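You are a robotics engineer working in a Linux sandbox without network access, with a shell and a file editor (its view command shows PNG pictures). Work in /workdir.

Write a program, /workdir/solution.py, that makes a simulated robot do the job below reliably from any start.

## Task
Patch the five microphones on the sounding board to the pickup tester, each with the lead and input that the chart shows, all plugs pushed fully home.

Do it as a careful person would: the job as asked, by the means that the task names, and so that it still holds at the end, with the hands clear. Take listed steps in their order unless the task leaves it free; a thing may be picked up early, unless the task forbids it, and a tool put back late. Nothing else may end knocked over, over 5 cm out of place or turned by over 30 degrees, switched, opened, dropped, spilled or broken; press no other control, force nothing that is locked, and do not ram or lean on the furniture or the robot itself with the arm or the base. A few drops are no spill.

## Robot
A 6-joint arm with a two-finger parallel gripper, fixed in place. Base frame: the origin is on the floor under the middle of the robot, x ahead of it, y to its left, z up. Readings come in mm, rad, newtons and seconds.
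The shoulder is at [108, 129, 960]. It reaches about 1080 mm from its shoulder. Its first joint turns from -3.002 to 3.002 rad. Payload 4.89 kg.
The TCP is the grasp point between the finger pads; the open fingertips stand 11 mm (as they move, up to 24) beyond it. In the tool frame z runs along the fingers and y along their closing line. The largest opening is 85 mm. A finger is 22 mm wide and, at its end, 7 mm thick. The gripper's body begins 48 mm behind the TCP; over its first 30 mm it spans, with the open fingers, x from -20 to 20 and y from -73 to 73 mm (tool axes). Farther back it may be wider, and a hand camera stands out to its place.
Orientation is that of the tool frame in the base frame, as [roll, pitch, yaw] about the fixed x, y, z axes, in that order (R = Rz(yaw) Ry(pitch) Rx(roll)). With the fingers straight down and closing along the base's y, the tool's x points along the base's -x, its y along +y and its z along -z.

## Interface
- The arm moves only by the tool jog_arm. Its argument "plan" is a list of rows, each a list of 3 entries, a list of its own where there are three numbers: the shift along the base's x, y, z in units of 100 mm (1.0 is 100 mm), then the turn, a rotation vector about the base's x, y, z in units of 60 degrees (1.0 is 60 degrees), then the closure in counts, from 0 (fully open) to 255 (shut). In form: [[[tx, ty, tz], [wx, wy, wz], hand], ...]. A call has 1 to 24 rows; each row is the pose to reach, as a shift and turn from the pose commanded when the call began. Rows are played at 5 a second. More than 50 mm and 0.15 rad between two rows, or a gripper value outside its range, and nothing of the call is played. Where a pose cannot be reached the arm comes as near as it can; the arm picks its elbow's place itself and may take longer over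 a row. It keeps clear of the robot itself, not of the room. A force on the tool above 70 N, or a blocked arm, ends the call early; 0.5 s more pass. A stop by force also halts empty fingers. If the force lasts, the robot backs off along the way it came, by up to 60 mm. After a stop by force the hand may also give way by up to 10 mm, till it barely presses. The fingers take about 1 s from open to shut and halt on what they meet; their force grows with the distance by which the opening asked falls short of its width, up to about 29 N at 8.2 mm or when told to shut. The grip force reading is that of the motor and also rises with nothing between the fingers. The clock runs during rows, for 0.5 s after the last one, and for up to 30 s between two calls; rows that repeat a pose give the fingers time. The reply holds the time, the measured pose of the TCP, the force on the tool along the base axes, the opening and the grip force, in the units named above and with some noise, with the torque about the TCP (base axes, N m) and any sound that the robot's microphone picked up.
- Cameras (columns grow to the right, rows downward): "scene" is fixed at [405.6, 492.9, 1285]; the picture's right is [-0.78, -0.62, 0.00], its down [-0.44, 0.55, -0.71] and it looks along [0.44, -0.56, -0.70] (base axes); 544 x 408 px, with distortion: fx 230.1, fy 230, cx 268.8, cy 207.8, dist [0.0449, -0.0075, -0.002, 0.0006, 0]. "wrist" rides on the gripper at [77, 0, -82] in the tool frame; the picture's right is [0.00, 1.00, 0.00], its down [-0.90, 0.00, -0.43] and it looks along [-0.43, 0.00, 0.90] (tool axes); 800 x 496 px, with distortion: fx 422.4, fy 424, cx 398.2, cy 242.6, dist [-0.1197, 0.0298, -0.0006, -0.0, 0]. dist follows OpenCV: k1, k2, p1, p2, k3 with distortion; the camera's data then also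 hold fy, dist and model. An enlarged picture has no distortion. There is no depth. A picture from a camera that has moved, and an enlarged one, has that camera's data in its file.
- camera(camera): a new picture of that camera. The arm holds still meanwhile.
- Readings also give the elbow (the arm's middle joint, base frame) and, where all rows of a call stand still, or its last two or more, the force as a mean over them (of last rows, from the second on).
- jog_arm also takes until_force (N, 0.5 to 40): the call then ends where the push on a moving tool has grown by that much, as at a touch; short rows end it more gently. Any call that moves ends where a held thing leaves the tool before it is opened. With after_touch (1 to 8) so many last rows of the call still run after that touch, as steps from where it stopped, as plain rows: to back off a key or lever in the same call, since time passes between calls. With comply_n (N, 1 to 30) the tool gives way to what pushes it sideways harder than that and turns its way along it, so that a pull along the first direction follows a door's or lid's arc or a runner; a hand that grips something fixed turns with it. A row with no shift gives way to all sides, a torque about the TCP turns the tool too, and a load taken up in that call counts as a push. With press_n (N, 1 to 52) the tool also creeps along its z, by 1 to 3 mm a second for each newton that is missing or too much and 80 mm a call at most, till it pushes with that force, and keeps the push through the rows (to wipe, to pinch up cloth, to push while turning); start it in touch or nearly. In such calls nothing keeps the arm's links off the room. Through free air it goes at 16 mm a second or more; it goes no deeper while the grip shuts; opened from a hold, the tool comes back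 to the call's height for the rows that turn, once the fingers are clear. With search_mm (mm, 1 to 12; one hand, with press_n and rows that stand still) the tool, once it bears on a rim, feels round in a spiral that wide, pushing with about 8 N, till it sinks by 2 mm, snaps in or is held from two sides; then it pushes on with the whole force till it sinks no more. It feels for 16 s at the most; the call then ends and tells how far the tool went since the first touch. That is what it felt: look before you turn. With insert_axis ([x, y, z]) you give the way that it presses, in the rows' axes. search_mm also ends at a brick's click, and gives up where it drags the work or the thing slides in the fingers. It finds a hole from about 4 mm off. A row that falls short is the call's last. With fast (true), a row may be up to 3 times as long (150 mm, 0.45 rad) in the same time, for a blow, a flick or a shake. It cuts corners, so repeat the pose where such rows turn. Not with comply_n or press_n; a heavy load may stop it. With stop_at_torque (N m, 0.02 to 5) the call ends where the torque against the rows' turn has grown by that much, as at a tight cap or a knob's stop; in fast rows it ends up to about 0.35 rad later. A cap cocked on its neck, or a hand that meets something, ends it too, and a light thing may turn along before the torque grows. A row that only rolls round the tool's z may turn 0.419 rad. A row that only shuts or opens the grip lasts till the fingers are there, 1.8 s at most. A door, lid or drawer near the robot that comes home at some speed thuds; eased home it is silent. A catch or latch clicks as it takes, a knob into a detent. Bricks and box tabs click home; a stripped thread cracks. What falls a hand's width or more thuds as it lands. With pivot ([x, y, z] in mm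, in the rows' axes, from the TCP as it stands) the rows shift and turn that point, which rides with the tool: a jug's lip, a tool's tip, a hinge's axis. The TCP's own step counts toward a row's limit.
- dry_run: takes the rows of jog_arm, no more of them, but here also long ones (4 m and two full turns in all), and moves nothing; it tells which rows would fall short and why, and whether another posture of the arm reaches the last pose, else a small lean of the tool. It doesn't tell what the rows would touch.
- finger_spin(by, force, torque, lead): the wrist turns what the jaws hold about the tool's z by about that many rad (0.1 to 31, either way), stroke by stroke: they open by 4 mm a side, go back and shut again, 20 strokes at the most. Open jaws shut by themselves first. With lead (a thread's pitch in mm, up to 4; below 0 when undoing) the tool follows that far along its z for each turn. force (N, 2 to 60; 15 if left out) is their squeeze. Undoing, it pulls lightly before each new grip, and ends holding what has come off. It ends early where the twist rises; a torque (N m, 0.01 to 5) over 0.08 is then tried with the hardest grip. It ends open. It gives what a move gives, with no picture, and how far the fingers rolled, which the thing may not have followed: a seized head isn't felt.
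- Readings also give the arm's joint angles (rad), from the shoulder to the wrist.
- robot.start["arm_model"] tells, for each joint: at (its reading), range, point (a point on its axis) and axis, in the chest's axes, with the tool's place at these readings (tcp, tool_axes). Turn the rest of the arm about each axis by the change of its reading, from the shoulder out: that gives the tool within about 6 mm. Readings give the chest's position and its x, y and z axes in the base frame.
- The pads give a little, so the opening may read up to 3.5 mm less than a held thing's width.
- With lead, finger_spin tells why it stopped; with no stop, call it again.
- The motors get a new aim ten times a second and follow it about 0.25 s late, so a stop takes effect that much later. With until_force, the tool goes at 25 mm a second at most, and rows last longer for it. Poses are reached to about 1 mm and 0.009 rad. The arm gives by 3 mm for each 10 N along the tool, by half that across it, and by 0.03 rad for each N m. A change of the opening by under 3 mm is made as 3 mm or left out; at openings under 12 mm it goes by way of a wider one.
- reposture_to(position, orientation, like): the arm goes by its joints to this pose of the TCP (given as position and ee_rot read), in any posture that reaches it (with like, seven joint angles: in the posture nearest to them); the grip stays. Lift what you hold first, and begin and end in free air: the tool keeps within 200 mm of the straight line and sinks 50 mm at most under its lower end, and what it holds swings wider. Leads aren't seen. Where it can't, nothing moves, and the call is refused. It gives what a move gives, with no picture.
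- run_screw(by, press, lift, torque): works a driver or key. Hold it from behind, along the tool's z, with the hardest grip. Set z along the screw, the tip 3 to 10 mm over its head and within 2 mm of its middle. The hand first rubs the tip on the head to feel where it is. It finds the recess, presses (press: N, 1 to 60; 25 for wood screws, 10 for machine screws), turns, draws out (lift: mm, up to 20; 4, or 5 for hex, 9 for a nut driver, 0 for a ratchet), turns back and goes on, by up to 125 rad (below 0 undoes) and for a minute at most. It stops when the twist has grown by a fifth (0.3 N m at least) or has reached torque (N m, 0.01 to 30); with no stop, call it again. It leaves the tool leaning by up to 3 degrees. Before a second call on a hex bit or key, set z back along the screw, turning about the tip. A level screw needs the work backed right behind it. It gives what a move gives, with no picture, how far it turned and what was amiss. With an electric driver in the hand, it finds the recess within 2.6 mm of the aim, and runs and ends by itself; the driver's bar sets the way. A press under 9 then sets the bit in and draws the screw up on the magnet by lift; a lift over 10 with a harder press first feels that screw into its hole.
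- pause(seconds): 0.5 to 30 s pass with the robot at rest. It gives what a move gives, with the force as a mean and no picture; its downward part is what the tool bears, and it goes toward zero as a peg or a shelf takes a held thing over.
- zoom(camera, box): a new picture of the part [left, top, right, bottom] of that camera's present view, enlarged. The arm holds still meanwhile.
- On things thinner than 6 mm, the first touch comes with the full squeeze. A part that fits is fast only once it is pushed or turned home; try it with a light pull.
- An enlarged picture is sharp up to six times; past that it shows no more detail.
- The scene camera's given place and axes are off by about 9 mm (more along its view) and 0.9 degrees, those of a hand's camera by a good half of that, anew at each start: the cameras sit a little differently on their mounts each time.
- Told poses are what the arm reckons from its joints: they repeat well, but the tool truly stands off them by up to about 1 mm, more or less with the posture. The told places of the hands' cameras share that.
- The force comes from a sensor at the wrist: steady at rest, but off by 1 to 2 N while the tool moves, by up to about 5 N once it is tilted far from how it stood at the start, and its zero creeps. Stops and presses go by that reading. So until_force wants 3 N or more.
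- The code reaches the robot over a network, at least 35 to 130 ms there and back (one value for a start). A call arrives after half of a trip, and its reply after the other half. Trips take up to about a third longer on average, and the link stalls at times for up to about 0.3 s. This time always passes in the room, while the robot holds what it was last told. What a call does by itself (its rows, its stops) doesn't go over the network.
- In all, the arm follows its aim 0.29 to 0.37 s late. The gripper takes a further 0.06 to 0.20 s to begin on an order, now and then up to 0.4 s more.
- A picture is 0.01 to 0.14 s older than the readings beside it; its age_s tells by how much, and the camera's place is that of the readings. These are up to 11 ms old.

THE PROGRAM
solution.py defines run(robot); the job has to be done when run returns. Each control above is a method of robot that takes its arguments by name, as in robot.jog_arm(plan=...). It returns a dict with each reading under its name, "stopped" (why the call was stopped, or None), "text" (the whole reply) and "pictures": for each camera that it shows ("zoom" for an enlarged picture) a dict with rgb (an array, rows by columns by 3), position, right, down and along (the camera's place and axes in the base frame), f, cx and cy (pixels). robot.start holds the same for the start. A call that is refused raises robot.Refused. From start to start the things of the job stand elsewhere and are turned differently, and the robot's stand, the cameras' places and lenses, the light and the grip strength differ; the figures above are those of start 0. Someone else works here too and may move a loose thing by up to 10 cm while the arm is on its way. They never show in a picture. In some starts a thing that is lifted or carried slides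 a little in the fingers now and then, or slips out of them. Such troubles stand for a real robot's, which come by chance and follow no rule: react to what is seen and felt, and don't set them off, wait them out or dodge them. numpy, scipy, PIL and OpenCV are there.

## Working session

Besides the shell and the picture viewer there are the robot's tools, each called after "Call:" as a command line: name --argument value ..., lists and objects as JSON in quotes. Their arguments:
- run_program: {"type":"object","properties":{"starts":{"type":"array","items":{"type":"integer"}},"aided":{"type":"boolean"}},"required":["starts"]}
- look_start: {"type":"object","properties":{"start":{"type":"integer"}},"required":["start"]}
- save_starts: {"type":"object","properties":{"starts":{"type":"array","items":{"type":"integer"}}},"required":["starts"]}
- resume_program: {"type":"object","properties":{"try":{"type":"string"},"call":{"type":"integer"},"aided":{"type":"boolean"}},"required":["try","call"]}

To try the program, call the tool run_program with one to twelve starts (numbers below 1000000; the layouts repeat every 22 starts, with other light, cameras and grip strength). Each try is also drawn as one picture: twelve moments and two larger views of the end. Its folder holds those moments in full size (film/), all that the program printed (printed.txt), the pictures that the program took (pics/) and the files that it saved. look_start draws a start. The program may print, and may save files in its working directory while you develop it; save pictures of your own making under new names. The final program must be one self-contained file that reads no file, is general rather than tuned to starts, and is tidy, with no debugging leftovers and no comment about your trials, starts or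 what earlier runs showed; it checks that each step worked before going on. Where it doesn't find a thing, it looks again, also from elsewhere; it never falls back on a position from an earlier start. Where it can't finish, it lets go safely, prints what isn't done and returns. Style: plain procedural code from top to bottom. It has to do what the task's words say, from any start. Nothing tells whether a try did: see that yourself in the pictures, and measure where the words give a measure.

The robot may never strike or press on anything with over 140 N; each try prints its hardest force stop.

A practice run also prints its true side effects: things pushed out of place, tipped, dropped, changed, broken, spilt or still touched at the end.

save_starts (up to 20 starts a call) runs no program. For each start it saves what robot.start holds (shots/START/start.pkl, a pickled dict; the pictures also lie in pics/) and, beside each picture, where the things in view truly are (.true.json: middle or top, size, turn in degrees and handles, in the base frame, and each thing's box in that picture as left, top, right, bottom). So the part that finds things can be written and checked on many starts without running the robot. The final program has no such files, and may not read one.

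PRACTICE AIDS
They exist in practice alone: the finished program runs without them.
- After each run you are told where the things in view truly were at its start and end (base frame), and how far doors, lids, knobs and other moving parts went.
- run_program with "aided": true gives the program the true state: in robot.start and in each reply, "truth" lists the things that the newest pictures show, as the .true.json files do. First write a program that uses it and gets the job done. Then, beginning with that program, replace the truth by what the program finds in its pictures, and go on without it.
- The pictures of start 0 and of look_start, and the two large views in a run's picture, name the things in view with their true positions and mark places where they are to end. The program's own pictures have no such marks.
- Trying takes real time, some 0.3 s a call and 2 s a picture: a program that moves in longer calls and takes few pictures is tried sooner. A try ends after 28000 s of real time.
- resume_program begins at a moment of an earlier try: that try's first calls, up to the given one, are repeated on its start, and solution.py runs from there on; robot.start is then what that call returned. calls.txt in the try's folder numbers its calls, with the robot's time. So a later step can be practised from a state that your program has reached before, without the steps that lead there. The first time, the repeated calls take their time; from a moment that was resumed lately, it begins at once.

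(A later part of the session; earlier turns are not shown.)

Call:
run_program --starts '[7,18,2,16,17,21,9,12]'

```text
start 7: the program ran to its end; ended at 758 s after 548 calls; force stops 0; side effects: pt white lead a on the floor; pt white lead b on the floor; pt yellow lead a on the floor; pt yellow lead b on the floor; picture: runs/016_start7/film.png
truly, at the start (base frame, mm): red patch lead middle [608.0, 280.0, 743.0]; red jack plug middle [438.0, 115.0, 747.0], turned -50.0 degrees; red jack plug middle [779.0, 443.0, 747.0], turned -50.0 degrees; white patch lead middle [662.0, 215.0, 743.0]; white jack plug middle [494.0, 62.0, 747.0], turned -32.0 degrees; white jack plug middle [833.0, 372.0, 747.0], turned -39.0 degrees; green patch lead middle [541.0, 388.0, 743.0]; green jack plug middle [367.0, 227.0, 747.0], turned -52.0 degrees; green jack plug middle [716.0, 547.0, 747.0], turned -51.0 degrees; yellow patch lead middle [721.0, 294.0, 744.0]; yellow jack plug middle [582.0, 106.0, 747.0], turned 152.0 degrees; yellow jack plug middle [886.0, 462.0, 747.0], turned -40.0 degrees; blue patch lead middle [583.0, 313.0, 743.0]; blue jack plug middle [420.0, 142.0, 747.0], turned -48.0 degrees; blue jack plug middle [747.0, 484.0, 747.0], turned -47.0 degrees; patch chart middle [292.0, 543.0, 873.0], turned 50.0 degrees
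truly, at the end (base frame, mm): red patch lead middle [544.0, 278.0, 771.0]; red jack plug middle [364.0, 233.0, 786.0], turned 170.0 degrees; red jack plug middle [589.0, 458.0, 786.0], turned 46.0 degrees; white patch lead middle [657.0, 166.0, 3.0]; white jack plug middle [860.0, 282.0, 7.0], turned 138.0 degrees; white jack plug middle [431.0, 118.0, 7.0], turned 176.0 degrees; green patch lead middle [604.0, 365.0, 770.0]; green jack plug middle [426.0, 295.0, 786.0], turned -136.0 degrees; green jack plug middle [673.0, 543.0, 786.0], turned -134.0 degrees; yellow patch lead middle [1080.0, 434.0, 4.0]; yellow jack plug middle [964.0, 229.0, 7.0], turned -27.0 degrees; blue patch lead middle [651.0, 352.0, 762.0]; blue jack plug middle [488.0, 358.0, 786.0], turned 46.0 degrees; blue jack plug middle [645.0, 515.0, 786.0], turned 39.0 degrees; piezo ring middle [819.0, 644.0, 747.0], turned 45.0 degrees; red scrap tray middle [763.0, 722.0, 752.0], turned 45.0 degrees
sockets seen in 6 pictures, misfit 0.09 mm
green lead pushed home in the tester
green lead pushed home in the board
blue lead pushed home in the tester
blue lead pushed home in the board
red lead pushed home in the board
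red lead pushed home in the tester
trying again: the yellow lead is not in view
trying again: the yellow lead is not in view
trying again: the yellow lead is not in view
trying again: the white lead cannot be taken anywhere
trying again: the white lead cannot be taken anywhere
trying again: the white lead cannot be taken anywhere
trying again: the yellow lead is not in view
trying again: the yellow lead is not in view
trying again: the yellow lead is not in view
trying again: the yellow lead is not in view
trying again: the white lead cannot be taken anywhere
trying again: the white lead cannot be taken anywhere
trying again: the white lead cannot be taken anywhere
trying again: the white lead cannot be taken anywhere
not done: yellow lead to the board, yellow lead to the tester, white lead to the board, white lead to the tester

start 18: the program ran to its end; ended at 910 s after 451 calls; force stops 0; side effects: none; picture: runs/016_start18/film.png
truly, at the start (base frame, mm): red patch lead middle [580.0, 324.0, 743.0]; red jack plug middle [418.0, 151.0, 747.0], turned -47.0 degrees; red jack plug middle [743.0, 495.0, 747.0], turned -47.0 degrees; white patch lead middle [705.0, 318.0, 743.0]; white jack plug middle [538.0, 153.0, 747.0], turned -52.0 degrees; white jack plug middle [862.0, 491.0, 747.0], turned -48.0 degrees; green patch lead middle [522.0, 379.0, 743.0]; green jack plug middle [348.0, 218.0, 747.0], turned -52.0 degrees; green jack plug middle [697.0, 537.0, 747.0], turned -51.0 degrees; yellow patch lead middle [627.0, 259.0, 744.0]; yellow jack plug middle [451.0, 100.0, 747.0], turned 128.0 degrees; yellow jack plug middle [814.0, 403.0, 747.0], turned -50.0 degrees; blue patch lead middle [486.0, 398.0, 743.0]; blue jack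 plug middle [311.0, 239.0, 747.0], turned -52.0 degrees; blue jack plug middle [662.0, 557.0, 747.0], turned -51.0 degrees
truly, at the end (base frame, mm): red patch lead middle [505.0, 311.0, 769.0]; red jack plug middle [329.0, 268.0, 786.0], turned 80.0 degrees; red jack plug middle [553.0, 493.0, 786.0], turned 45.0 degrees; white patch lead middle [525.0, 299.0, 765.0]; white jack plug middle [360.0, 300.0, 786.0], turned 130.0 degrees; white jack plug middle [525.0, 465.0, 786.0], turned 46.0 degrees; green patch lead middle [570.0, 400.0, 769.0]; green jack plug middle [391.0, 331.0, 786.0], turned 46.0 degrees; green jack plug middle [638.0, 578.0, 786.0], turned 40.0 degrees; yellow patch lead middle [586.0, 357.0, 765.0]; yellow jack plug middle [422.0, 362.0, 786.0], turned 45.0 degrees; yellow jack plug middle [582.0, 521.0, 786.0], turned 45.0 degrees; blue patch lead middle [612.0, 389.0, 761.0]; blue jack plug middle [453.0, 393.0, 786.0], turned -135.0 degrees; blue jack plug middle [610.0, 550.0, 786.0], turned -135.0 degrees; piezo ring middle [784.0, 680.0, 747.0], turned 45.0 degrees
sockets seen in 6 pictures, misfit 0.13 mm
trying again: the plug cannot be pushed home as it lies in the fingers
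blue lead pushed home in the tester
blue lead pushed home in the board
green lead pushed home in the tester
green lead pushed home in the board
red lead pushed home in the board
trying again: the plug cannot be pushed home as it lies in the fingers
trying again: the arm was stopped: stopped in row 2: the held thing left the tool; the commanded pose is now the measured one
trying again: the plug cannot be pushed home as it lies in the fingers
red lead pushed home in the tester
yellow lead pushed home in the tester
yellow lead pushed home in the board
white lead pushed home in the board
white lead pushed home in the tester
all five microphones are patched

start 2: the program ran to its end; ended at 705 s after 338 calls; force stops 0; side effects: none; picture: runs/016_start2/film.png
truly, at the start (base frame, mm): red patch lead middle [639.0, 379.0, 743.0]; red jack plug middle [475.0, 209.0, 747.0], turned -48.0 degrees; red jack plug middle [804.0, 548.0, 747.0], turned -48.0 degrees; white patch lead middle [725.0, 344.0, 743.0]; white jack plug middle [560.0, 174.0, 747.0], turned -48.0 degrees; white jack plug middle [890.0, 513.0, 747.0], turned -48.0 degrees; green patch lead middle [638.0, 502.0, 743.0]; green jack plug middle [479.0, 330.0, 747.0], turned -44.0 degrees; green jack plug middle [792.0, 678.0, 747.0], turned -47.0 degrees; yellow patch lead middle [686.0, 366.0, 743.0]; yellow jack plug middle [529.0, 190.0, 747.0], turned -46.0 degrees; yellow jack plug middle [845.0, 542.0, 747.0], turned -46.0 degrees; blue patch lead middle [637.0, 531.0, 744.0]; blue jack plug middle [462.0, 384.0, 747.0], turned -36.0 degrees; blue jack plug middle [831.0, 661.0, 747.0], turned -48.0 degrees
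truly, at the end (base frame, mm): red patch lead middle [579.0, 383.0, 770.0]; red jack plug middle [399.0, 339.0, 786.0], turned -146.0 degrees; red jack plug middle [624.0, 564.0, 786.0], turned 45.0 degrees; white patch lead middle [596.0, 369.0, 765.0]; white jack plug middle [430.0, 370.0, 786.0], turned -141.0 degrees; white jack plug middle [596.0, 536.0, 786.0], turned 43.0 degrees; green patch lead middle [640.0, 469.0, 770.0]; green jack plug middle [461.0, 401.0, 786.0], turned 46.0 degrees; green jack plug middle [709.0, 649.0, 786.0], turned 45.0 degrees; yellow patch lead middle [656.0, 429.0, 764.0]; yellow jack plug middle [493.0, 433.0, 786.0], turned 45.0 degrees; yellow jack plug middle [652.0, 592.0, 786.0], turned 18.0 degrees; blue patch lead middle [661.0, 448.0, 763.0]; blue jack plug middle [524.0, 464.0, 786.0], turned 45.0 degrees; blue jack plug middle [681.0, 621.0, 786.0], turned -66.0 degrees; patch chart middle [454.0, 736.0, 873.0], turned 39.0 degrees
sockets seen in 7 pictures, misfit 0.11 mm
blue lead pushed home in the tester
trying again: the arm was stopped: stopped in row 5: the force on the tool changed by as much as was asked; the commanded pose now lies on the row's line, as far along as the tool got
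blue lead pushed home in the board
green lead pushed home in the board
green lead pushed home in the tester
red lead pushed home in the board
red lead pushed home in the tester
yellow lead pushed home in the tester
yellow lead pushed home in the board
white lead pushed home in the board
white lead pushed home in the tester
all five microphones are patched

start 16: the program ran to its end; ended at 828 s after 410 calls; force stops 0; side effects: none; picture: runs/016_start16/film.png
truly, at the start (base frame, mm): red patch lead middle [619.0, 363.0, 743.0]; red jack plug middle [453.0, 196.0, 747.0], turned -49.0 degrees; red jack plug middle [787.0, 530.0, 747.0], turned -49.0 degrees; white patch lead middle [693.0, 313.0, 743.0]; white jack plug middle [532.0, 140.0, 747.0], turned -47.0 degrees; green patch lead middle [572.0, 436.0, 743.0]; green jack plug middle [410.0, 267.0, 747.0], turned 126.0 degrees; green jack plug middle [730.0, 609.0, 747.0], turned -49.0 degrees; yellow patch lead middle [638.0, 323.0, 743.0]; yellow jack plug middle [478.0, 149.0, 747.0], turned -47.0 degrees; yellow jack plug middle [799.0, 496.0, 747.0], turned -46.0 degrees; blue patch lead middle [605.0, 442.0, 745.0]; blue jack plug middle [403.0, 323.0, 747.0], turned -53.0 degrees; blue jack plug middle [764.0, 604.0, 747.0], turned 153.0 degrees; patch chart middle [335.0, 559.0, 873.0], turned 45.0 degrees
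truly, at the end (base frame, mm): red patch lead middle [544.0, 348.0, 771.0]; red jack plug middle [364.0, 304.0, 786.0], turned -156.0 degrees; red jack plug middle [589.0, 528.0, 786.0], turned 44.0 degrees; white patch lead middle [561.0, 334.0, 766.0]; white jack plug middle [395.0, 335.0, 786.0], turned 48.0 degrees; white jack plug middle [560.0, 500.0, 786.0], turned 44.0 degrees; green patch lead middle [583.0, 475.0, 770.0]; green jack plug middle [426.0, 366.0, 786.0], turned 46.0 degrees; green jack plug middle [673.0, 613.0, 786.0], turned 45.0 degrees; yellow patch lead middle [621.0, 393.0, 765.0]; yellow jack plug middle [457.0, 397.0, 786.0], turned 45.0 degrees; yellow jack plug middle [617.0, 557.0, 786.0], turned 44.0 degrees; blue patch lead middle [649.0, 424.0, 762.0]; blue jack plug middle [488.0, 428.0, 786.0], turned -135.0 degrees; blue jack plug middle [645.0, 585.0, 786.0], turned -135.0 degrees; piezo ring middle [820.0, 715.0, 747.0], turned 45.0 degrees
sockets seen in 7 pictures, misfit 0.07 mm
blue lead pushed home in the tester
trying again: the fingers did not get the plug
blue lead pushed home in the board
green lead pushed home in the board
green lead pushed home in the tester
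red lead pushed home in the board
red lead pushed home in the tester
yellow lead pushed home in the tester
yellow lead pushed home in the board
white lead pushed home in the board
white lead pushed home in the tester
all five microphones are patched

start 17: the program ran to its end; ended at 1167 s after 638 calls; force stops 0; side effects: none; picture: runs/016_start17/film.png
truly, at the start (base frame, mm): red patch lead middle [616.0, 366.0, 743.0]; red jack plug middle [451.0, 197.0, 747.0], turned -49.0 degrees; red jack plug middle [783.0, 533.0, 747.0], turned -48.0 degrees; white patch lead middle [730.0, 353.0, 743.0]; white jack plug middle [564.0, 185.0, 747.0], turned -49.0 degrees; green patch lead middle [541.0, 448.0, 743.0]; green jack plug middle [379.0, 277.0, 747.0], turned -48.0 degrees; yellow patch lead middle [649.0, 296.0, 743.0]; yellow jack plug middle [491.0, 120.0, 747.0], turned -46.0 degrees; yellow jack plug middle [808.0, 471.0, 747.0], turned -46.0 degrees; blue patch lead middle [593.0, 390.0, 743.0]; blue jack plug middle [427.0, 222.0, 747.0], turned -49.0 degrees; blue jack plug middle [761.0, 556.0, 747.0], turned -49.0 degrees; patch chart middle [301.0, 590.0, 873.0], turned 44.0 degrees
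truly, at the end (base frame, mm): red patch lead middle [530.0, 348.0, 761.0]; red jack plug middle [364.0, 304.0, 786.0], turned 46.0 degrees; red jack plug middle [589.0, 529.0, 786.0], turned 45.0 degrees; white patch lead middle [559.0, 334.0, 763.0]; white jack plug middle [395.0, 335.0, 786.0], turned 67.0 degrees; white jack plug middle [560.0, 500.0, 786.0], turned 45.0 degrees; green patch lead middle [602.0, 440.0, 768.0]; green jack plug middle [426.0, 366.0, 786.0], turned -135.0 degrees; green jack plug middle [673.0, 613.0, 786.0], turned -135.0 degrees; yellow patch lead middle [620.0, 392.0, 764.0]; yellow jack plug middle [457.0, 397.0, 786.0], turned 45.0 degrees; yellow jack plug middle [617.0, 557.0, 786.0], turned 35.0 degrees; blue patch lead middle [654.0, 427.0, 762.0]; blue jack plug middle [488.0, 428.0, 786.0], turned 45.0 degrees; blue jack plug middle [645.0, 585.0, 786.0], turned 45.0 degrees; piezo ring middle [820.0, 715.0, 747.0], turned 45.0 degrees
sockets seen in 7 pictures, misfit 0.11 mm
green lead pushed home in the board
trying again: the plug cannot be pushed home as it lies in the fingers
green lead pushed home in the tester
blue lead pushed home in the board
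blue lead pushed home in the tester
red lead pushed home in the board
trying again: the fingers did not get the plug
trying again: the plug is no longer there
trying again: the plug is no longer there
trying again: the fingers did not get the cord
trying again: the plug is no longer there
trying again: the plug is no longer there
trying again: the plug is no longer there
yellow lead pushed home in the tester
trying again: the yellow lead cannot be taken anywhere
trying again: the yellow lead cannot be taken anywhere
trying again: the yellow lead cannot be taken anywhere
trying again: the yellow lead cannot be taken anywhere
trying again: the red lead cannot be taken anywhere
trying again: the plug is no longer there
trying again: the plug cannot be pushed home as it lies in the fingers
trying again: the plug cannot be pushed home as it lies in the fingers
white lead pushed home in the board
white lead pushed home in the tester
yellow lead pushed home in the board
red lead pushed home in the tester
all five microphones are patched

start 21: the program ran to its end; ended at 706 s after 351 calls; force stops 0; side effects: none; picture: runs/016_start21/film.png
truly, at the start (base frame, mm): red patch lead middle [674.0, 341.0, 743.0]; red jack plug middle [507.0, 174.0, 747.0], turned -49.0 degrees; red jack plug middle [842.0, 507.0, 747.0], turned -49.0 degrees; white patch lead middle [806.0, 366.0, 743.0]; white jack plug middle [647.0, 192.0, 747.0], turned -39.0 degrees; green patch lead middle [601.0, 438.0, 743.0]; green jack plug middle [435.0, 270.0, 747.0], turned -49.0 degrees; green jack plug middle [769.0, 606.0, 747.0], turned -49.0 degrees; yellow patch lead middle [724.0, 315.0, 743.0]; yellow jack plug middle [566.0, 139.0, 747.0], turned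 -46.0 degrees; yellow jack plug middle [883.0, 490.0, 747.0], turned -46.0 degrees; blue patch lead middle [670.0, 397.0, 743.0]; blue jack plug middle [502.0, 230.0, 747.0], turned -50.0 degrees; blue jack plug middle [839.0, 563.0, 747.0], turned -49.0 degrees; patch chart middle [391.0, 657.0, 873.0], turned 43.0 degrees
truly, at the end (base frame, mm): red patch lead middle [615.0, 354.0, 762.0]; red jack plug middle [435.0, 304.0, 786.0], turned 47.0 degrees; red jack plug middle [659.0, 529.0, 786.0], turned 45.0 degrees; white patch lead middle [632.0, 334.0, 765.0]; white jack plug middle [466.0, 335.0, 786.0], turned 163.0 degrees; white jack plug middle [631.0, 500.0, 786.0], turned 45.0 degrees; green patch lead middle [674.0, 435.0, 770.0]; green jack plug middle [497.0, 366.0, 786.0], turned -136.0 degrees; green jack plug middle [744.0, 613.0, 786.0], turned 54.0 degrees; yellow patch lead middle [692.0, 394.0, 763.0]; yellow jack plug middle [528.0, 397.0, 786.0], turned 46.0 degrees; yellow jack plug middle [688.0, 557.0, 786.0], turned 43.0 degrees; blue patch lead middle [687.0, 417.0, 767.0]; blue jack plug middle [559.0, 428.0, 786.0], turned 45.0 degrees; blue jack plug middle [716.0, 585.0, 786.0], turned 43.0 degrees; piezo ring middle [890.0, 715.0, 747.0], turned 45.0 degrees
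sockets seen in 7 pictures, misfit 0.09 mm
green lead pushed home in the board
trying again: the plug cannot be pushed home as it lies in the fingers
green lead pushed home in the tester
blue lead pushed home in the tester
blue lead pushed home in the board
red lead pushed home in the board
red lead pushed home in the tester
yellow lead pushed home in the tester
yellow lead pushed home in the board
white lead pushed home in the board
white lead pushed home in the tester
all five microphones are patched

start 9: the program ran to its end; ended at 690 s after 358 calls; force stops 0; side effects: none; picture: runs/016_start9/film.png
truly, at the start (base frame, mm): red patch lead middle [620.0, 428.0, 743.0]; red jack plug middle [451.0, 262.0, 747.0], turned -50.0 degrees; red jack plug middle [790.0, 592.0, 747.0], turned -49.0 degrees; white patch lead middle [716.0, 395.0, 743.0]; white jack plug middle [551.0, 225.0, 747.0], turned -49.0 degrees; white jack plug middle [883.0, 563.0, 747.0], turned -48.0 degrees; green patch lead middle [564.0, 524.0, 743.0]; green jack plug middle [385.0, 369.0, 747.0], turned -54.0 degrees; green jack plug middle [744.0, 677.0, 747.0], turned -53.0 degrees; yellow patch lead middle [671.0, 410.0, 743.0]; yellow jack plug middle [501.0, 245.0, 747.0], turned -50.0 degrees; yellow jack plug middle [842.0, 573.0, 747.0], turned -50.0 degrees; blue patch lead middle [593.0, 460.0, 743.0]; blue jack plug middle [427.0, 292.0, 747.0], turned -49.0 degrees; blue jack plug middle [761.0, 627.0, 747.0], turned -49.0 degrees
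truly, at the end (base frame, mm): red patch lead middle [536.0, 419.0, 764.0]; red jack plug middle [364.0, 374.0, 786.0], turned -155.0 degrees; red jack plug middle [589.0, 599.0, 786.0], turned 45.0 degrees; white patch lead middle [560.0, 406.0, 763.0]; white jack plug middle [395.0, 406.0, 786.0], turned -137.0 degrees; white jack plug middle [560.0, 571.0, 786.0], turned 49.0 degrees; green patch lead middle [604.0, 506.0, 769.0]; green jack plug middle [426.0, 437.0, 786.0], turned 59.0 degrees; green jack plug middle [673.0, 684.0, 786.0], turned -134.0 degrees; yellow patch lead middle [621.0, 464.0, 762.0]; yellow jack plug middle [457.0, 468.0, 786.0], turned 45.0 degrees; yellow jack plug middle [617.0, 628.0, 786.0], turned 43.0 degrees; blue patch lead middle [657.0, 506.0, 762.0]; blue jack plug middle [488.0, 499.0, 786.0], turned 45.0 degrees; blue jack plug middle [645.0, 656.0, 786.0], turned 32.0 degrees; piezo ring middle [820.0, 786.0, 747.0], turned 45.0 degrees
sockets seen in 7 pictures, misfit 0.08 mm
green lead pushed home in the tester
green lead pushed home in the board
blue lead pushed home in the tester
blue lead pushed home in the board
red lead pushed home in the board
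red lead pushed home in the tester
yellow lead pushed home in the tester
yellow lead pushed home in the board
white lead pushed home in the board
white lead pushed home in the tester
all five microphones are patched

start 12: the program ran to its end; ended at 704 s after 351 calls; force stops 0; side effects: none; picture: runs/016_start12/film.png
truly, at the start (base frame, mm): red patch lead middle [775.0, 382.0, 743.0]; red jack plug middle [609.0, 214.0, 747.0], turned -49.0 degrees; red jack plug middle [942.0, 549.0, 747.0], turned -49.0 degrees; white patch lead middle [773.0, 271.0, 743.0]; white jack plug middle [608.0, 102.0, 747.0], turned -49.0 degrees; white jack plug middle [940.0, 439.0, 747.0], turned -48.0 degrees; green patch lead middle [684.0, 438.0, 743.0]; green jack plug middle [534.0, 255.0, 747.0], turned -44.0 degrees; yellow patch lead middle [728.0, 286.0, 743.0]; yellow jack plug middle [559.0, 120.0, 747.0], turned -50.0 degrees; yellow jack plug middle [899.0, 449.0, 747.0], turned -50.0 degrees; blue patch lead middle [685.0, 348.0, 743.0]; blue jack plug middle [522.0, 177.0, 747.0], turned -48.0 degrees; blue jack plug middle [849.0, 518.0, 747.0], turned -48.0 degrees; patch chart middle [485.0, 593.0, 873.0], turned 49.0 degrees
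truly, at the end (base frame, mm): red patch lead middle [649.0, 319.0, 761.0]; red jack plug middle [470.0, 268.0, 786.0], turned -168.0 degrees; red jack plug middle [695.0, 493.0, 786.0], turned 43.0 degrees; white patch lead middle [666.0, 299.0, 763.0]; white jack plug middle [501.0, 300.0, 786.0], turned 179.0 degrees; white jack plug middle [666.0, 465.0, 786.0], turned 43.0 degrees; green patch lead middle [710.0, 399.0, 769.0]; green jack plug middle [532.0, 331.0, 786.0], turned 67.0 degrees; green jack plug middle [780.0, 578.0, 786.0], turned 45.0 degrees; yellow patch lead middle [726.0, 358.0, 762.0]; yellow jack plug middle [563.0, 362.0, 786.0], turned 46.0 degrees; yellow jack plug middle [723.0, 522.0, 786.0], turned -133.0 degrees; blue patch lead middle [721.0, 382.0, 765.0]; blue jack plug middle [594.0, 393.0, 786.0], turned -137.0 degrees; blue jack plug middle [751.0, 550.0, 786.0], turned 44.0 degrees; patch chart middle [485.0, 593.0, 873.0], turned 49.0 degrees
sockets seen in 7 pictures, misfit 0.09 mm
green lead pushed home in the board
trying again: the plug does not lie straight in the fingers
trying again: the plug is no longer there
green lead pushed home in the tester
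blue lead pushed home in the tester
blue lead pushed home in the board
red lead pushed home in the board
red lead pushed home in the tester
yellow lead pushed home in the tester
yellow lead pushed home in the board
white lead pushed home in the board
white lead pushed home in the tester
all five microphones are patched
```

```bash
cd /workdir && ls && ls src && wc -l src/* && cat sm.py && python3 sm.py 016
```

```text
__pycache__
dev.py
ed.py
exp
geo.py
hv.py
m1.png
marks.pkl
mk.sh
mos.py
ov.py
pics
res.py
runs
shots
sm.py
solution.py
src
start0
t1.py
t10.py
t11.py
t12.py
t13.py
t14.py
t15.py
t16.py
t17.py
t18.py
t19.py
t2.py
t20.py
t21.py
t22.py
t23.py
t3.py
t4.py
t5.py
t6.py
t7.py
t8.py
t9.py
v
a_base.py
b_dev.py
c_arm.py
d_survey.py
e_chart.py
f_plugs.py
g_plan.py
h_look.py
i_act.py
j_tug.py
z_run.py
  216 src/a_base.py
   86 src/b_dev.py
  129 src/c_arm.py
   66 src/d_survey.py
   63 src/e_chart.py
  164 src/f_plugs.py
   95 src/g_plan.py
   86 src/h_look.py
  183 src/i_act.py
  133 src/j_tug.py
  113 src/z_run.py
 1334 total
# sm.py prefix : one line per try, from its log
import sys,glob,re
for d in sorted(glob.glob('runs/%s_*'%sys.argv[1]),key=lambda d:int(d.split('start')[1])):
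    out=[]
    for l in open(d+'/log.txt'):
        w=l.split()
        if l.startswith('=='): out.append(' %s%s'%(w[1][0],w[2][0].upper()))
        elif l.startswith('TROUBLE'): out.append('!(%s)'%' '.join(w[1:])[4:34])
        elif l.startswith('tug'): out.append('+tug')
        elif l.startswith('enter') and (w[1],w[2])!=('0','0'): out.append('+aim')
        elif l.startswith('grasp') and float(w[-1])<1.5: out.append('~')
        elif l.startswith('socket red board'): out.append(' |')
    print(d[5:],''.join(out))
016_start2  bB bT bB | bB+tug!(arm was stopped: stopped in ro) bB gB gT rB rT yT yB wB wT |
016_start7  gT~ gB~ bT bB rB rT yB | yT | yB!(yellow lead is not in view) yB | yB!(yellow lead is not in view) yB | yB!(yellow lead is not in view) yB | wB | wT | wB!(white lead cannot be taken any) wB | wB!(white lead cannot be taken any) wB | wB!(white lead cannot be taken any) wB | yB!(yellow lead is not in view) yB | yB!(yellow lead is not in view) yB | yB!(yellow lead is not in view) yB | yB!(yellow lead is not in view) yB | wB!(white lead cannot be taken any) wB | wB!(white lead cannot be taken any) wB | wB!(white lead cannot be taken any) wB | wB!(white lead cannot be taken any) wB |
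016_start9  gT gB~ bT bB bB+tug bB rB rT | rT+tug rT yT yB wB wT |
016_start12  gB gT~!(plug does not lie straight in ) gT gT+tug gT!(plug is no longer there) gT bT bB~ rB rT yT yB wB wT |
016_start16  bT bB | bB+tug bB!(fingers did not get the plug) bB | bB+tug bB gB gT gT+tug gT rB rT yT yB wB wT |
016_start17  gT gB gT gT+tug gT!(plug cannot be pushed home as ) gT bT bB bT rB rT!(fingers did not get the plug) rT!(plug is no longer there) rT!(plug is no longer there) rT+tug!(fingers did not get the cord) rT!(plug is no longer there) rT!(plug is no longer there) rT!(plug is no longer there) rT+tug yT yB | yB!(yellow lead cannot be taken an) yB | yB!(yellow lead cannot be taken an) yB | yB!(yellow lead cannot be taken an) yB | yB!(yellow lead cannot be taken an) rT | rT!(red lead cannot be taken anywh) rT rT+tug rT!(plug is no longer there) rT!(plug cannot be pushed home as ) rT!(plug cannot be pushed home as ) rT+tug wB wT yB rT |
016_start18  bT!(plug cannot be pushed home as ) bT bB bT+tug bT bB bB+tug bB gT gB rB rT!(plug cannot be pushed home as ) rT!(arm was stopped: stopped in ro) rT!(plug cannot be pushed home as ) rT+tug rT yT yB wB wT |
016_start21  gT gB gT gT+tug gT!(plug cannot be pushed home as ) gT bT bB rB rT yT yB wB wT |
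```

```bash
cd /workdir && cat src/a_base.py src/c_arm.py src/z_run.py
```

```text
"""Patch the five microphones to the pickup tester as the chart shows.

The hand camera finds the sounding board and the tester and is calibrated on
their sockets; then the chart is read, and the plugs are picked up and pushed
home one by one. Lengths are in mm and angles in rad, in the base frame.
"""
import collections
import itertools

import cv2
import numpy as np
from scipy import ndimage
from scipy.optimize import least_squares, linear_sum_assignment
from scipy.sparse.csgraph import dijkstra
from scipy.spatial.distance import cdist
from scipy.spatial.transform import Rotation

UP = np.array([0.0, 0.0, 1.0])
DEG = np.pi / 180

# Socket spacing; where each label lies, above and behind its socket, and whether it is dark or bright;
# and the blocks that make up the device: half length, front, and top above the sockets.
DEVICES = {
    "board": dict(labels="ABCDE", pitch=44.0, top=17.0, back=15.5, ink=-1,
                  blocks=[(116, -5, -12), (105, 0, 18), (116, 25, 30)]),
    "tester": dict(labels="12345", pitch=40.0, top=34.0, back=11.0, ink=1, blocks=[(103, 0, 34)]),
}
SOCKET_HEIGHT = 46.0
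LABEL_HEIGHT = 17.0

# The search for the devices: bearing and distance of the spot looked at, and the way of looking (degrees).
BENCH_HEIGHT = 740.0
LOOKOUTS = [(38, 740, 135), (45, 800, 165), (30, 650, 120), (48, 740, 145), (32, 820, 105), (40, 700, 180),
            (15, 700, 100), (60, 650, 160), (-10, 650, 80)]
# The views of the sockets: device, and the hand's azimuth from the way in, lean and roll (degrees).
SURVEY = [("tester", -30, 60, 0), ("board", 0, 65, 0), ("board", 180, -45, 0), ("board", 180, -20, -30),
          ("board", 180, 0, 0), ("tester", 180, 0, -15), ("tester", 150, -25, 0)]
# The views of the chart: the spot looked at (right of and behind the devices' middle), distance, and turn (degrees).
CHART_VIEWS = [(30, 230, 560, 0), (-90, 230, 560, 10), (150, 230, 560, -10), (30, 300, 600, 20), (30, 150, 520, -15)]
# Turns of the hand (degrees) for further looks over the bench.
SWINGS = [-20, 15]
# The part of the bench in which cords are taken and laid down: half its width, and its depth before the devices.
WORK_WIDTH, WORK_DEPTH = 295.0, 255.0
# The hand camera sees past the fingers above this row of its picture.
FINGER_ROW = 290

# Hue, its spread and the least saturation of the coloured leads.
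HUES = dict(red=(0, 20, 0.35), yellow=(50, 16, 0.38), green=(132, 35, 0.28), blue=(220, 20, 0.40))
COLOURS = [*HUES, "white"]

# A plug's radius along its length from the tip; where its barrel has its middle, and how deep it goes in.
PLUG_SHAPE = np.array([(0, 1.5), (3, 3.175), (29.9, 3.175), (30, 7), (61, 7), (63, 4), (73, 2.9), (73.1, 2.2)])
BARREL = 47.0
# The marks along a plug: black ring, front and rear of the barrel, end of the sleeve.
# Each has its distance from the tip, its radius, its kind and how far it can be trusted.
PLUG_MARKS = [(7.0, 3.175, "line", 1.5), (35.0, 7.0, "step", 0.3), (63.0, 5.8, "darker", 1.0), (72.85, 2.95, "brighter", 1.0)]
PLUG_LENGTH = 73.0
CORD_RADIUS = 2.2
CORD_LENGTH = 400.0
PLUG_DEPTH = 30.0
PLUG_RADIUS = 7.0

# The gripper by height above its fingertips: half width when shut, share of the opening, half depth.
GRIPPER = np.array([(0, 7, 1, 11), (10, 7, 1, 11), (20, 13, 1, 11), (34, 17, 1, 12), (38, 18, 1, 20), (46, 30, 1, 20),
                    (51, 32, 1, 20), (80, 51, 0.7, 20), (92, 60, 0.5, 20), (110, 60, 0.5, 38)])
FINGERTIP = 23.8
FULL_OPENING = 85.0
# The fingertips stay that far above what lies under them, and reach at least that far below a plug's axis.
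SOLE_GAP = 0.6
LEAST_BITE = 0.4
# Where to aim a plug, to the right of and above its socket, until it goes in.
AIMS = [(0, 0), (0, 3.5), (0, -3.5), (3, 0), (-3, 0)]
# Tries with a plug before it is drawn elsewhere, with a lead before it waits its turn again, and in all.
PLUG_TRIES, LEAD_TRIES, ALL_TRIES = 3, 8, 60

# Centre lines of the printed characters, in hundredths of their height.
STROKES = {
    "A": [[-40, 46, 0, -44, 40, 46], [-24, 17, 24, 17]],
    "B": [[-33, -42, -33, 42, 12, 42, 30, 35, 36, 20, 29, 5, 10, -2, -33, -2],
          [-33, -42, 12, -42, 27, -35, 31, -22, 25, -8, 10, -2]],
    "C": [[35, -24, 22, -38, 2, -43, -22, -36, -35, -16, -37, 0, -35, 16, -22, 36, 2, 43, 22, 38, 37, 22]],
    "D": [[-33, -42, -33, 42, 2, 42, 24, 34, 35, 16, 37, 0, 35, -16, 24, -34, 2, -42, -33, -42]],
    "E": [[33, -42, -29, -42, -29, 42, 35, 42], [-29, -1, 29, -1]],
    "1": [[-24, -27, 4, -43, 4, 42], [-25, 42, 28, 42]],
    "2": [[-24, -25, -16, -39, 0, -43, 17, -38, 24, -24, 17, -8, -14, 18, -26, 42, 27, 42]],
    "3": [[-24, -27, -15, -39, 0, -43, 16, -39, 23, -25, 16, -8, -5, -2, 18, 4, 26, 21, 18, 38, 0, 43, -17, 39, -26, 26]],
    "4": [[15, 44, 15, -43, -32, 22, 33, 22]],
    "5": [[24, -42, -19, -42, -23, -1, -8, -9, 6, -10, 21, -2, 27, 16, 19, 37, 0, 43, -16, 39, -25, 28]],
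}


class Trouble(Exception):
    """A step did not work."""


# ------------------------------------------------------------------ geometry

def unit(v):
    return v / np.linalg.norm(v, axis=-1, keepdims=True)


def level(azimuth):
    return np.array([np.cos(azimuth), np.sin(azimuth), 0.0])


def azimuth_of(v):
    return np.arctan2(v[1], v[0])


def wrap(angle):
    return (angle + np.pi) % (2 * np.pi) - np.pi


def turn(vector):
    return Rotation.from_rotvec(vector).as_matrix()


def tool_axes(azimuth, lean=0.0, roll=0.0):
    """Fingers down, camera towards the azimuth; lean points the fingers that way, roll to its right."""
    x = level(azimuth)
    return turn(-roll * x) @ np.column_stack([x, np.cross(x, UP), -UP]) @ turn([0, lean, 0])


# ------------------------------------------------------------------- pictures

def make_view(picture, correction):
    """A hand picture with its camera's pose, corrected for the way it sits on its mount."""
    axes = Rotation.from_matrix(np.column_stack([picture["right"], picture["down"], picture["along"]])).as_matrix()
    view = dict(rgb=np.float32(picture["rgb"]), told=(np.array(picture["position"], float), axes),
                focal=np.array([picture["f"], picture.get("fy", picture["f"])]),
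                centre=np.array([picture["cx"], picture["cy"]]),
                dist=np.array(picture.get("dist", np.zeros(5)), float))
    return corrected(view, correction)


def corrected(view, correction):
    place, axes = view["told"]
    return dict(view, place=place + axes @ correction[:3], axes=axes @ turn(correction[3:]))


def project(view, points):
    """Pixels of points; those behind the camera or far beside it land outside the picture."""
    local = (points - view["place"]) @ view["axes"]
    x, y = (np.clip(local[..., i] / np.maximum(local[..., 2], 1e-3), -1.5, 1.5) for i in (0, 1))
    k1, k2, p1, p2, k3 = view["dist"]
    r = x * x + y * y
    radial = 1 + r * (k1 + r * (k2 + r * k3))
    bent = np.stack([x * radial + 2 * p1 * x * y + p2 * (r + 2 * x * x),
                     y * radial + 2 * p2 * x * y + p1 * (r + 2 * y * y)], -1)
    return bent * view["focal"] + view["centre"]


def rays(view, pixels):
    matrix = np.array([[view["focal"][0], 0, view["centre"][0]], [0, view["focal"][1], view["centre"][1]], [0, 0, 1]])
    flat = cv2.undistortPoints(np.array(pixels, float).reshape(-1, 1, 2), matrix, view["dist"]).reshape(-1, 2)
    return unit(np.column_stack([flat, np.ones(len(flat))]) @ view["axes"].T)


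def on_plane(view, pixels, point, normal):
    along = rays(view, pixels)
    return view["place"] + along * (((point - view["place"]) @ normal) / (along @ normal))[:, None]


def in_picture(view, points, margin=0):
    pixels = project(view, points)
    return np.all((pixels >= margin) & (pixels < np.array(view["rgb"].shape[1::-1]) - 1 - margin), axis=-1)


def sample(view, points):
    """The picture's colours at a grid of points."""
    pixels = project(view, points).astype(np.float32)
    return cv2.remap(view["rgb"], pixels[..., 0], pixels[..., 1], cv2.INTER_LINEAR, borderMode=cv2.BORDER_REPLICATE)


def grid(middle, right, down, half_width, half_height, step):
    across, rows = (np.arange(-round(half / step), round(half / step) + 1) * step for half in (half_width, half_height))
    return middle + across[None, :, None] * right + rows[:, None, None] * down


def glyph(character, height, size):
    """A bright character of that height in pixels, in the middle of a square."""
    canvas = np.zeros((size * 8, size * 8), np.uint8)
    for stroke in STROKES[character]:
        line = np.reshape(stroke, (-1, 2)) * height * 0.08 + size * 4 - 0.5
        cv2.polylines(canvas, [np.round(line).astype(np.int32)], False, 255, max(1, round(height * 1.4)))
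    return cv2.resize(canvas, (size, size), interpolation=cv2.INTER_AREA).astype(np.float32)


def match(image, template):
    """Correlation of the template centred on each pixel."""
    score = cv2.matchTemplate(image, template, cv2.TM_CCOEFF_NORMED)
    return np.pad(score, [(n // 2, n // 2) for n in template.shape[:2]])


def peak(score):
    """The best score and its place from the map's middle, to a fraction of a pixel."""
    row, column = np.unravel_index(np.argmax(score[1:-1, 1:-1]), np.subtract(score.shape, 2))
    near = score[row:row + 3, column:column + 3]
    fine = [(line[0] - line[2]) / min(2 * (line[0] - 2 * line[1] + line[2]), -1e-9) for line in (near[1], near[:, 1])]
    return near[1, 1], np.array([column + 1, row + 1]) + np.clip(fine, -1, 1) - (np.array(score.shape[::-1]) - 1) / 2


def polish(score, start, steps, rounds):
    """Climb from the start on a shrinking lattice; the score takes many candidates at once."""
    lattice = np.array(list(itertools.product((0, -1, 1), repeat=len(start)))) * steps
    for _ in range(4 * rounds):
        values = score(start + lattice)
        best = values.argmax()
        start = start + lattice[best]
        if best == 0:
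            lattice, rounds = lattice / 2, rounds - 1
            if rounds == 0:
                break
    return start, values[best]


# -------------------------------------------------------------------- the arm

def pose_of(reading):
    return np.array(reading["position"], float), Rotation.from_euler("xyz", reading["ee_rot"]).as_matrix()


def start_rig(robot):
    """All that the steps share: the robot, its last reading, and what has been learnt."""
    place, axes = pose_of(robot.start)
    lens = make_view(robot.start["pictures"]["wrist"], np.zeros(6))
    camera, camera_axes = lens["told"]
    model = robot.start["arm_model"]
    arm = dict(at=np.array(model["at"]), range=np.array(model["range"]), axis=np.array(model["axis"]),
               point=np.array(model["point"]) + robot.start["chest position"], tool=(place, axes))
    return dict(robot=robot, now=robot.start, arm=arm, closure=0, correction=np.zeros(6), lens=lens,
                plugged={name: [] for name in DEVICES}, pinched=[],
                mount=(axes.T @ (camera - place), axes.T @ camera_axes))


def forward(arm, joints):
    """The tool's pose at these joint angles, and how each joint moves it."""
    axes, shift, lines = np.eye(3), np.zeros(3), []
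    for axis, point, spin in zip(arm["axis"], arm["point"], turn(arm["axis"] * (joints - arm["at"])[:, None])):
        lines.append((axes @ axis, axes @ point + shift))
        shift = shift + axes @ (point - spin @ point)
        axes = axes @ spin
    place = axes @ arm["tool"][0] + shift
    directions, points = np.array(lines).transpose(1, 0, 2)
    return place, axes @ arm["tool"][1], np.hstack([np.cross(directions, place - points) / 500, directions]).T


def joints_for(rig, place, axes):
    """Joint angles for a pose, or None unless the elbow stays bent and all joints are off their ends."""
    arm = rig["arm"]
    joints = arm["at"].copy()
    swing = azimuth_of(place) - azimuth_of(arm["tool"][0])
    joints[0] += swing
    joints[6] += wrap(swing - azimuth_of(axes[:, 1]) + azimuth_of(arm["tool"][1][:, 1]))
    for _ in range(25):
        at, at_axes, jacobian = forward(arm, joints)
        error = np.append((place - at) / 500, Rotation.from_matrix(axes @ at_axes.T).as_rotvec())
        if np.linalg.norm(error) < 1e-3:
            joints[6] = wrap(joints[6])
            free = np.minimum(joints - arm["range"][:, 0], arm["range"][:, 1] - joints)
            return joints if np.all(free >= [0.1, 0.1, -1, 0.33, 0.1, 0.1, 0.04]) else None
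        step = jacobian.T @ np.linalg.solve(jacobian @ jacobian.T + 1e-3 * np.eye(6), error)
        joints += step * min(1, 0.5 / abs(step).max())
    return None


def jog(rig, rows, **options):
    """Play rows of (shift, turn) with the present closure."""
    plan = [[(np.asarray(shift) / 100).tolist(), (np.asarray(spin) / (60 * DEG)).tolist(), int(rig["closure"])]
            for shift, spin in rows]
    rig["now"] = rig["robot"].jog_arm(plan=plan, **options)
    return rig["now"]


def move(rig, place, axes=None, rest=1, **options):
    """Go in a straight line through free air, turning the way that the wrist's range allows."""
    start, start_axes = pose_of(rig["now"])
    axes = start_axes if axes is None else axes
    shift, spin = place - start, Rotation.from_matrix(axes @ start_axes.T).as_rotvec()
    count = int(max(np.linalg.norm(shift) / 45, np.linalg.norm(spin) / (0.07 if options else 0.14))) + 1
    joints, goal = np.array(rig["now"]["joint angles"]), joints_for(rig, place, axes)
    wide = goal is not None and abs(goal[6] - joints[6]) > 2.2
    if wide or count + rest > 24:
        halfway = forward(rig["arm"], (joints + goal) / 2)[1] if wide else turn(spin / 2) @ start_axes
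        move(rig, start + shift / 2, halfway, 0, **options)
        move(rig, place, axes, rest, **options)
        return
    shares = np.append(np.arange(1, count + 1) / count, np.ones(rest))
    reply = jog(rig, [(shift * share, spin * share) for share in shares], **options)
    if reply["stopped"]:
        raise Trouble("the arm was stopped: " + reply["stopped"])


def feel(rig, shift, force, step):
    """Go on in short steps until the tool meets that force; True if it did."""
    count = min(24, int(np.linalg.norm(shift) / step) + 1)
    rows = [(shift * (i + 1) / count, np.zeros(3)) for i in range(count)]
    return jog(rig, rows, until_force=force)["stopped"] is not None


def stand(rig, rows=3):
    return jog(rig, [(np.zeros(3), np.zeros(3))] * rows)


def set_opening(rig, opening):
    rig["closure"] = round(255 * (1 - opening / FULL_OPENING))
    return stand(rig)["width"]


def rise_to(rig, height):
    place, _ = pose_of(rig["now"])
    if place[2] < height - 1:
        move(rig, np.append(place[:2], height), rest=0)


def snap(rig):
    return make_view(rig["robot"].camera(camera="wrist")["pictures"]["wrist"], rig["correction"])


def zoom_on(rig, points, lowest=FINGER_ROW):
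    """An enlarged picture of these points, as far as they are in view above that row."""
    place, axes = pose_of(rig["now"])
    lens = corrected(dict(rig["lens"], told=(place + axes @ rig["mount"][0], axes @ rig["mount"][1])), rig["correction"])
    pixels = project(lens, points).reshape(-1, 2)
    limit = np.array([lens["rgb"].shape[1], lowest])
    corner = np.clip(pixels.min(axis=0), 0, limit - 40)
    box = np.append(corner, np.clip(pixels.max(axis=0), corner + 40, limit)).round().astype(int)
    return make_view(rig["robot"].zoom(camera="wrist", box=box.tolist())["pictures"]["zoom"], rig["correction"])


def viewpoint(rig, target, axes, distance, dip=0.0):
    """Where the TCP has to be for the camera to see the target that far above the picture's middle."""
    place, camera = rig["mount"]
    return target - axes @ (place + distance * (np.cos(dip) * camera[:, 2] - np.sin(dip) * camera[:, 1]))


def aim_at(rig, target, axes, distance, dip=0.0):
    """Bring the camera to rest before the target; False if the arm does not reach that far."""
    place = viewpoint(rig, target, axes, distance, dip)
    if joints_for(rig, place, axes) is None:
        return False
    move(rig, place, axes, rest=3)
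    return True


# -------------------------------------------------------------------- the job

def open_ends(rig):
    """The leads and devices that are not yet joined."""
    return [(colour, name) for colour in COLOURS for name in DEVICES if colour not in rig["plugged"][name]]


def next_lead(rig, plugs, cords, tries):
    """A lead that is begun, else the uncovered one nearest to the devices; one that gives much trouble waits."""
    ends = collections.Counter(colour for colour, _ in open_ends(rig))
    covered = covered_leads(ends, plugs, cords)

    def rank(colour):
        places = [bench_offsets(rig, plug["middle"])[1] for plug in plugs if plug["colour"] == colour]
        return tries[colour] // LEAD_TRIES, ends[colour], colour in covered, -np.mean(places or [-999])

    return min(ends, key=rank)


def share_out(rig, colour, plugs, cord):
    """Each open device of a lead with the plug that is to go there, if it is seen. The end that draws the lead out is first."""
    names = [name for other, name in open_ends(rig) if other == colour]
    own = [plug for plug in plugs if plug["colour"] == colour][:len(names)]
    if len(names) == 1 or not own:
        return [(name, own[0] if own else None) for name in names]
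    places = [plug["middle"] for plug in own]
    if len(own) == 1:
        own.append(None)
        places.append(cord.mean(axis=0) if len(cord) else bench_point(rig, 0, 0))
    distances = cdist([socket_of(rig, colour, name)[0] for name in names], places)
    order = linear_sum_assignment(distances ** 2)[1]
    return [(names[i], own[order[i]]) for i in np.argsort(-distances[[0, 1], order[::-1]])]


def check_sockets(rig):
    """See which plugs stick in their sockets, and push again those that stand out; True if all are home."""
    home = True
    for name in DEVICES:
        gaps = look_at_sockets(rig, name)
        rig["plugged"][name] = list(gaps)
        for colour, gap in gaps.items():
            if gap > 1.5:
                home = False
                print("the %s plug stands %.1f mm out of the %s" % (colour, gap, name))
                press_again(rig, colour, name, gap)
    return home and not open_ends(rig)


def patch_next(rig, tries):
    """Look over the bench, then put in the next plug, or draw it into the open if it cannot be taken."""
    plugs, cords = look_over_bench(rig, 0)
    colour = next_lead(rig, plugs, cords, tries)
    tries[colour] += 1
    for swing in SWINGS:
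        if not any(plug["colour"] == colour for plug in plugs):
            plugs = distinct(plugs + look_over_bench(rig, swing * DEG)[0])
    log("seen", *["%s(%.0f,%.0f)" % (p["colour"][0], *bench_offsets(rig, p["middle"])) for p in plugs])  # dev
    name, plug = min(share_out(rig, colour, plugs, cords[colour]),
                     key=lambda end: (end[1] is None, tries[colour, end[0]] >= PLUG_TRIES))
    log("==", colour, name, tries[colour, name], rig["now"]["time"])  # dev
    tries[colour, name] += 1
    if tries[colour, name] > PLUG_TRIES:
        tries[colour, name] = 0
        tug(rig, *plan_tug(rig, plug, colour, name, plugs, cords))
    elif plug is None:
        check_sockets(rig)
        tries[colour, name] = PLUG_TRIES
    elif plug_in(rig, plug, name):
        print("%s lead pushed home in the %s" % (colour, name))
        tries.clear()
    else:
        tries[colour, name] = PLUG_TRIES


def patch_all(rig):
    """True once all ten plugs are seen to be home."""
    tries = collections.Counter()
    for _ in range(ALL_TRIES):
        try:
            if not open_ends(rig):
                if check_sockets(rig):
                    return True
            elif all(tries[colour] >= 2 * LEAD_TRIES for colour, _ in open_ends(rig)):
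                break
            else:
                patch_next(rig, tries)
        except Trouble as trouble:
            print("trying again:", trouble)
            log("TROUBLE", str(trouble))  # dev
    return False


def run(robot):
    rig = start_rig(robot)
    done = False
    try:
        for _ in range(2):
            search_devices(rig)
            if survey_sockets(rig):
                break
        else:
            raise Trouble("the sockets could not be measured")
        rig["chart"] = read_chart(rig)
        done = patch_all(rig)
        rise_to(rig, bench_point(rig, 0, 0, 250)[2])
    except (Trouble, robot.Refused) as trouble:
        print("cannot go on:", trouble)
        set_opening(rig, 30)
        jog(rig, [(40 * step * UP, np.zeros(3)) for step in (1, 2, 3)])
    if done:
        print("all five microphones are patched")
    else:
        print("not done:", ", ".join("%s lead to the %s" % end for end in open_ends(rig)) or "the last check of the plugs")
```

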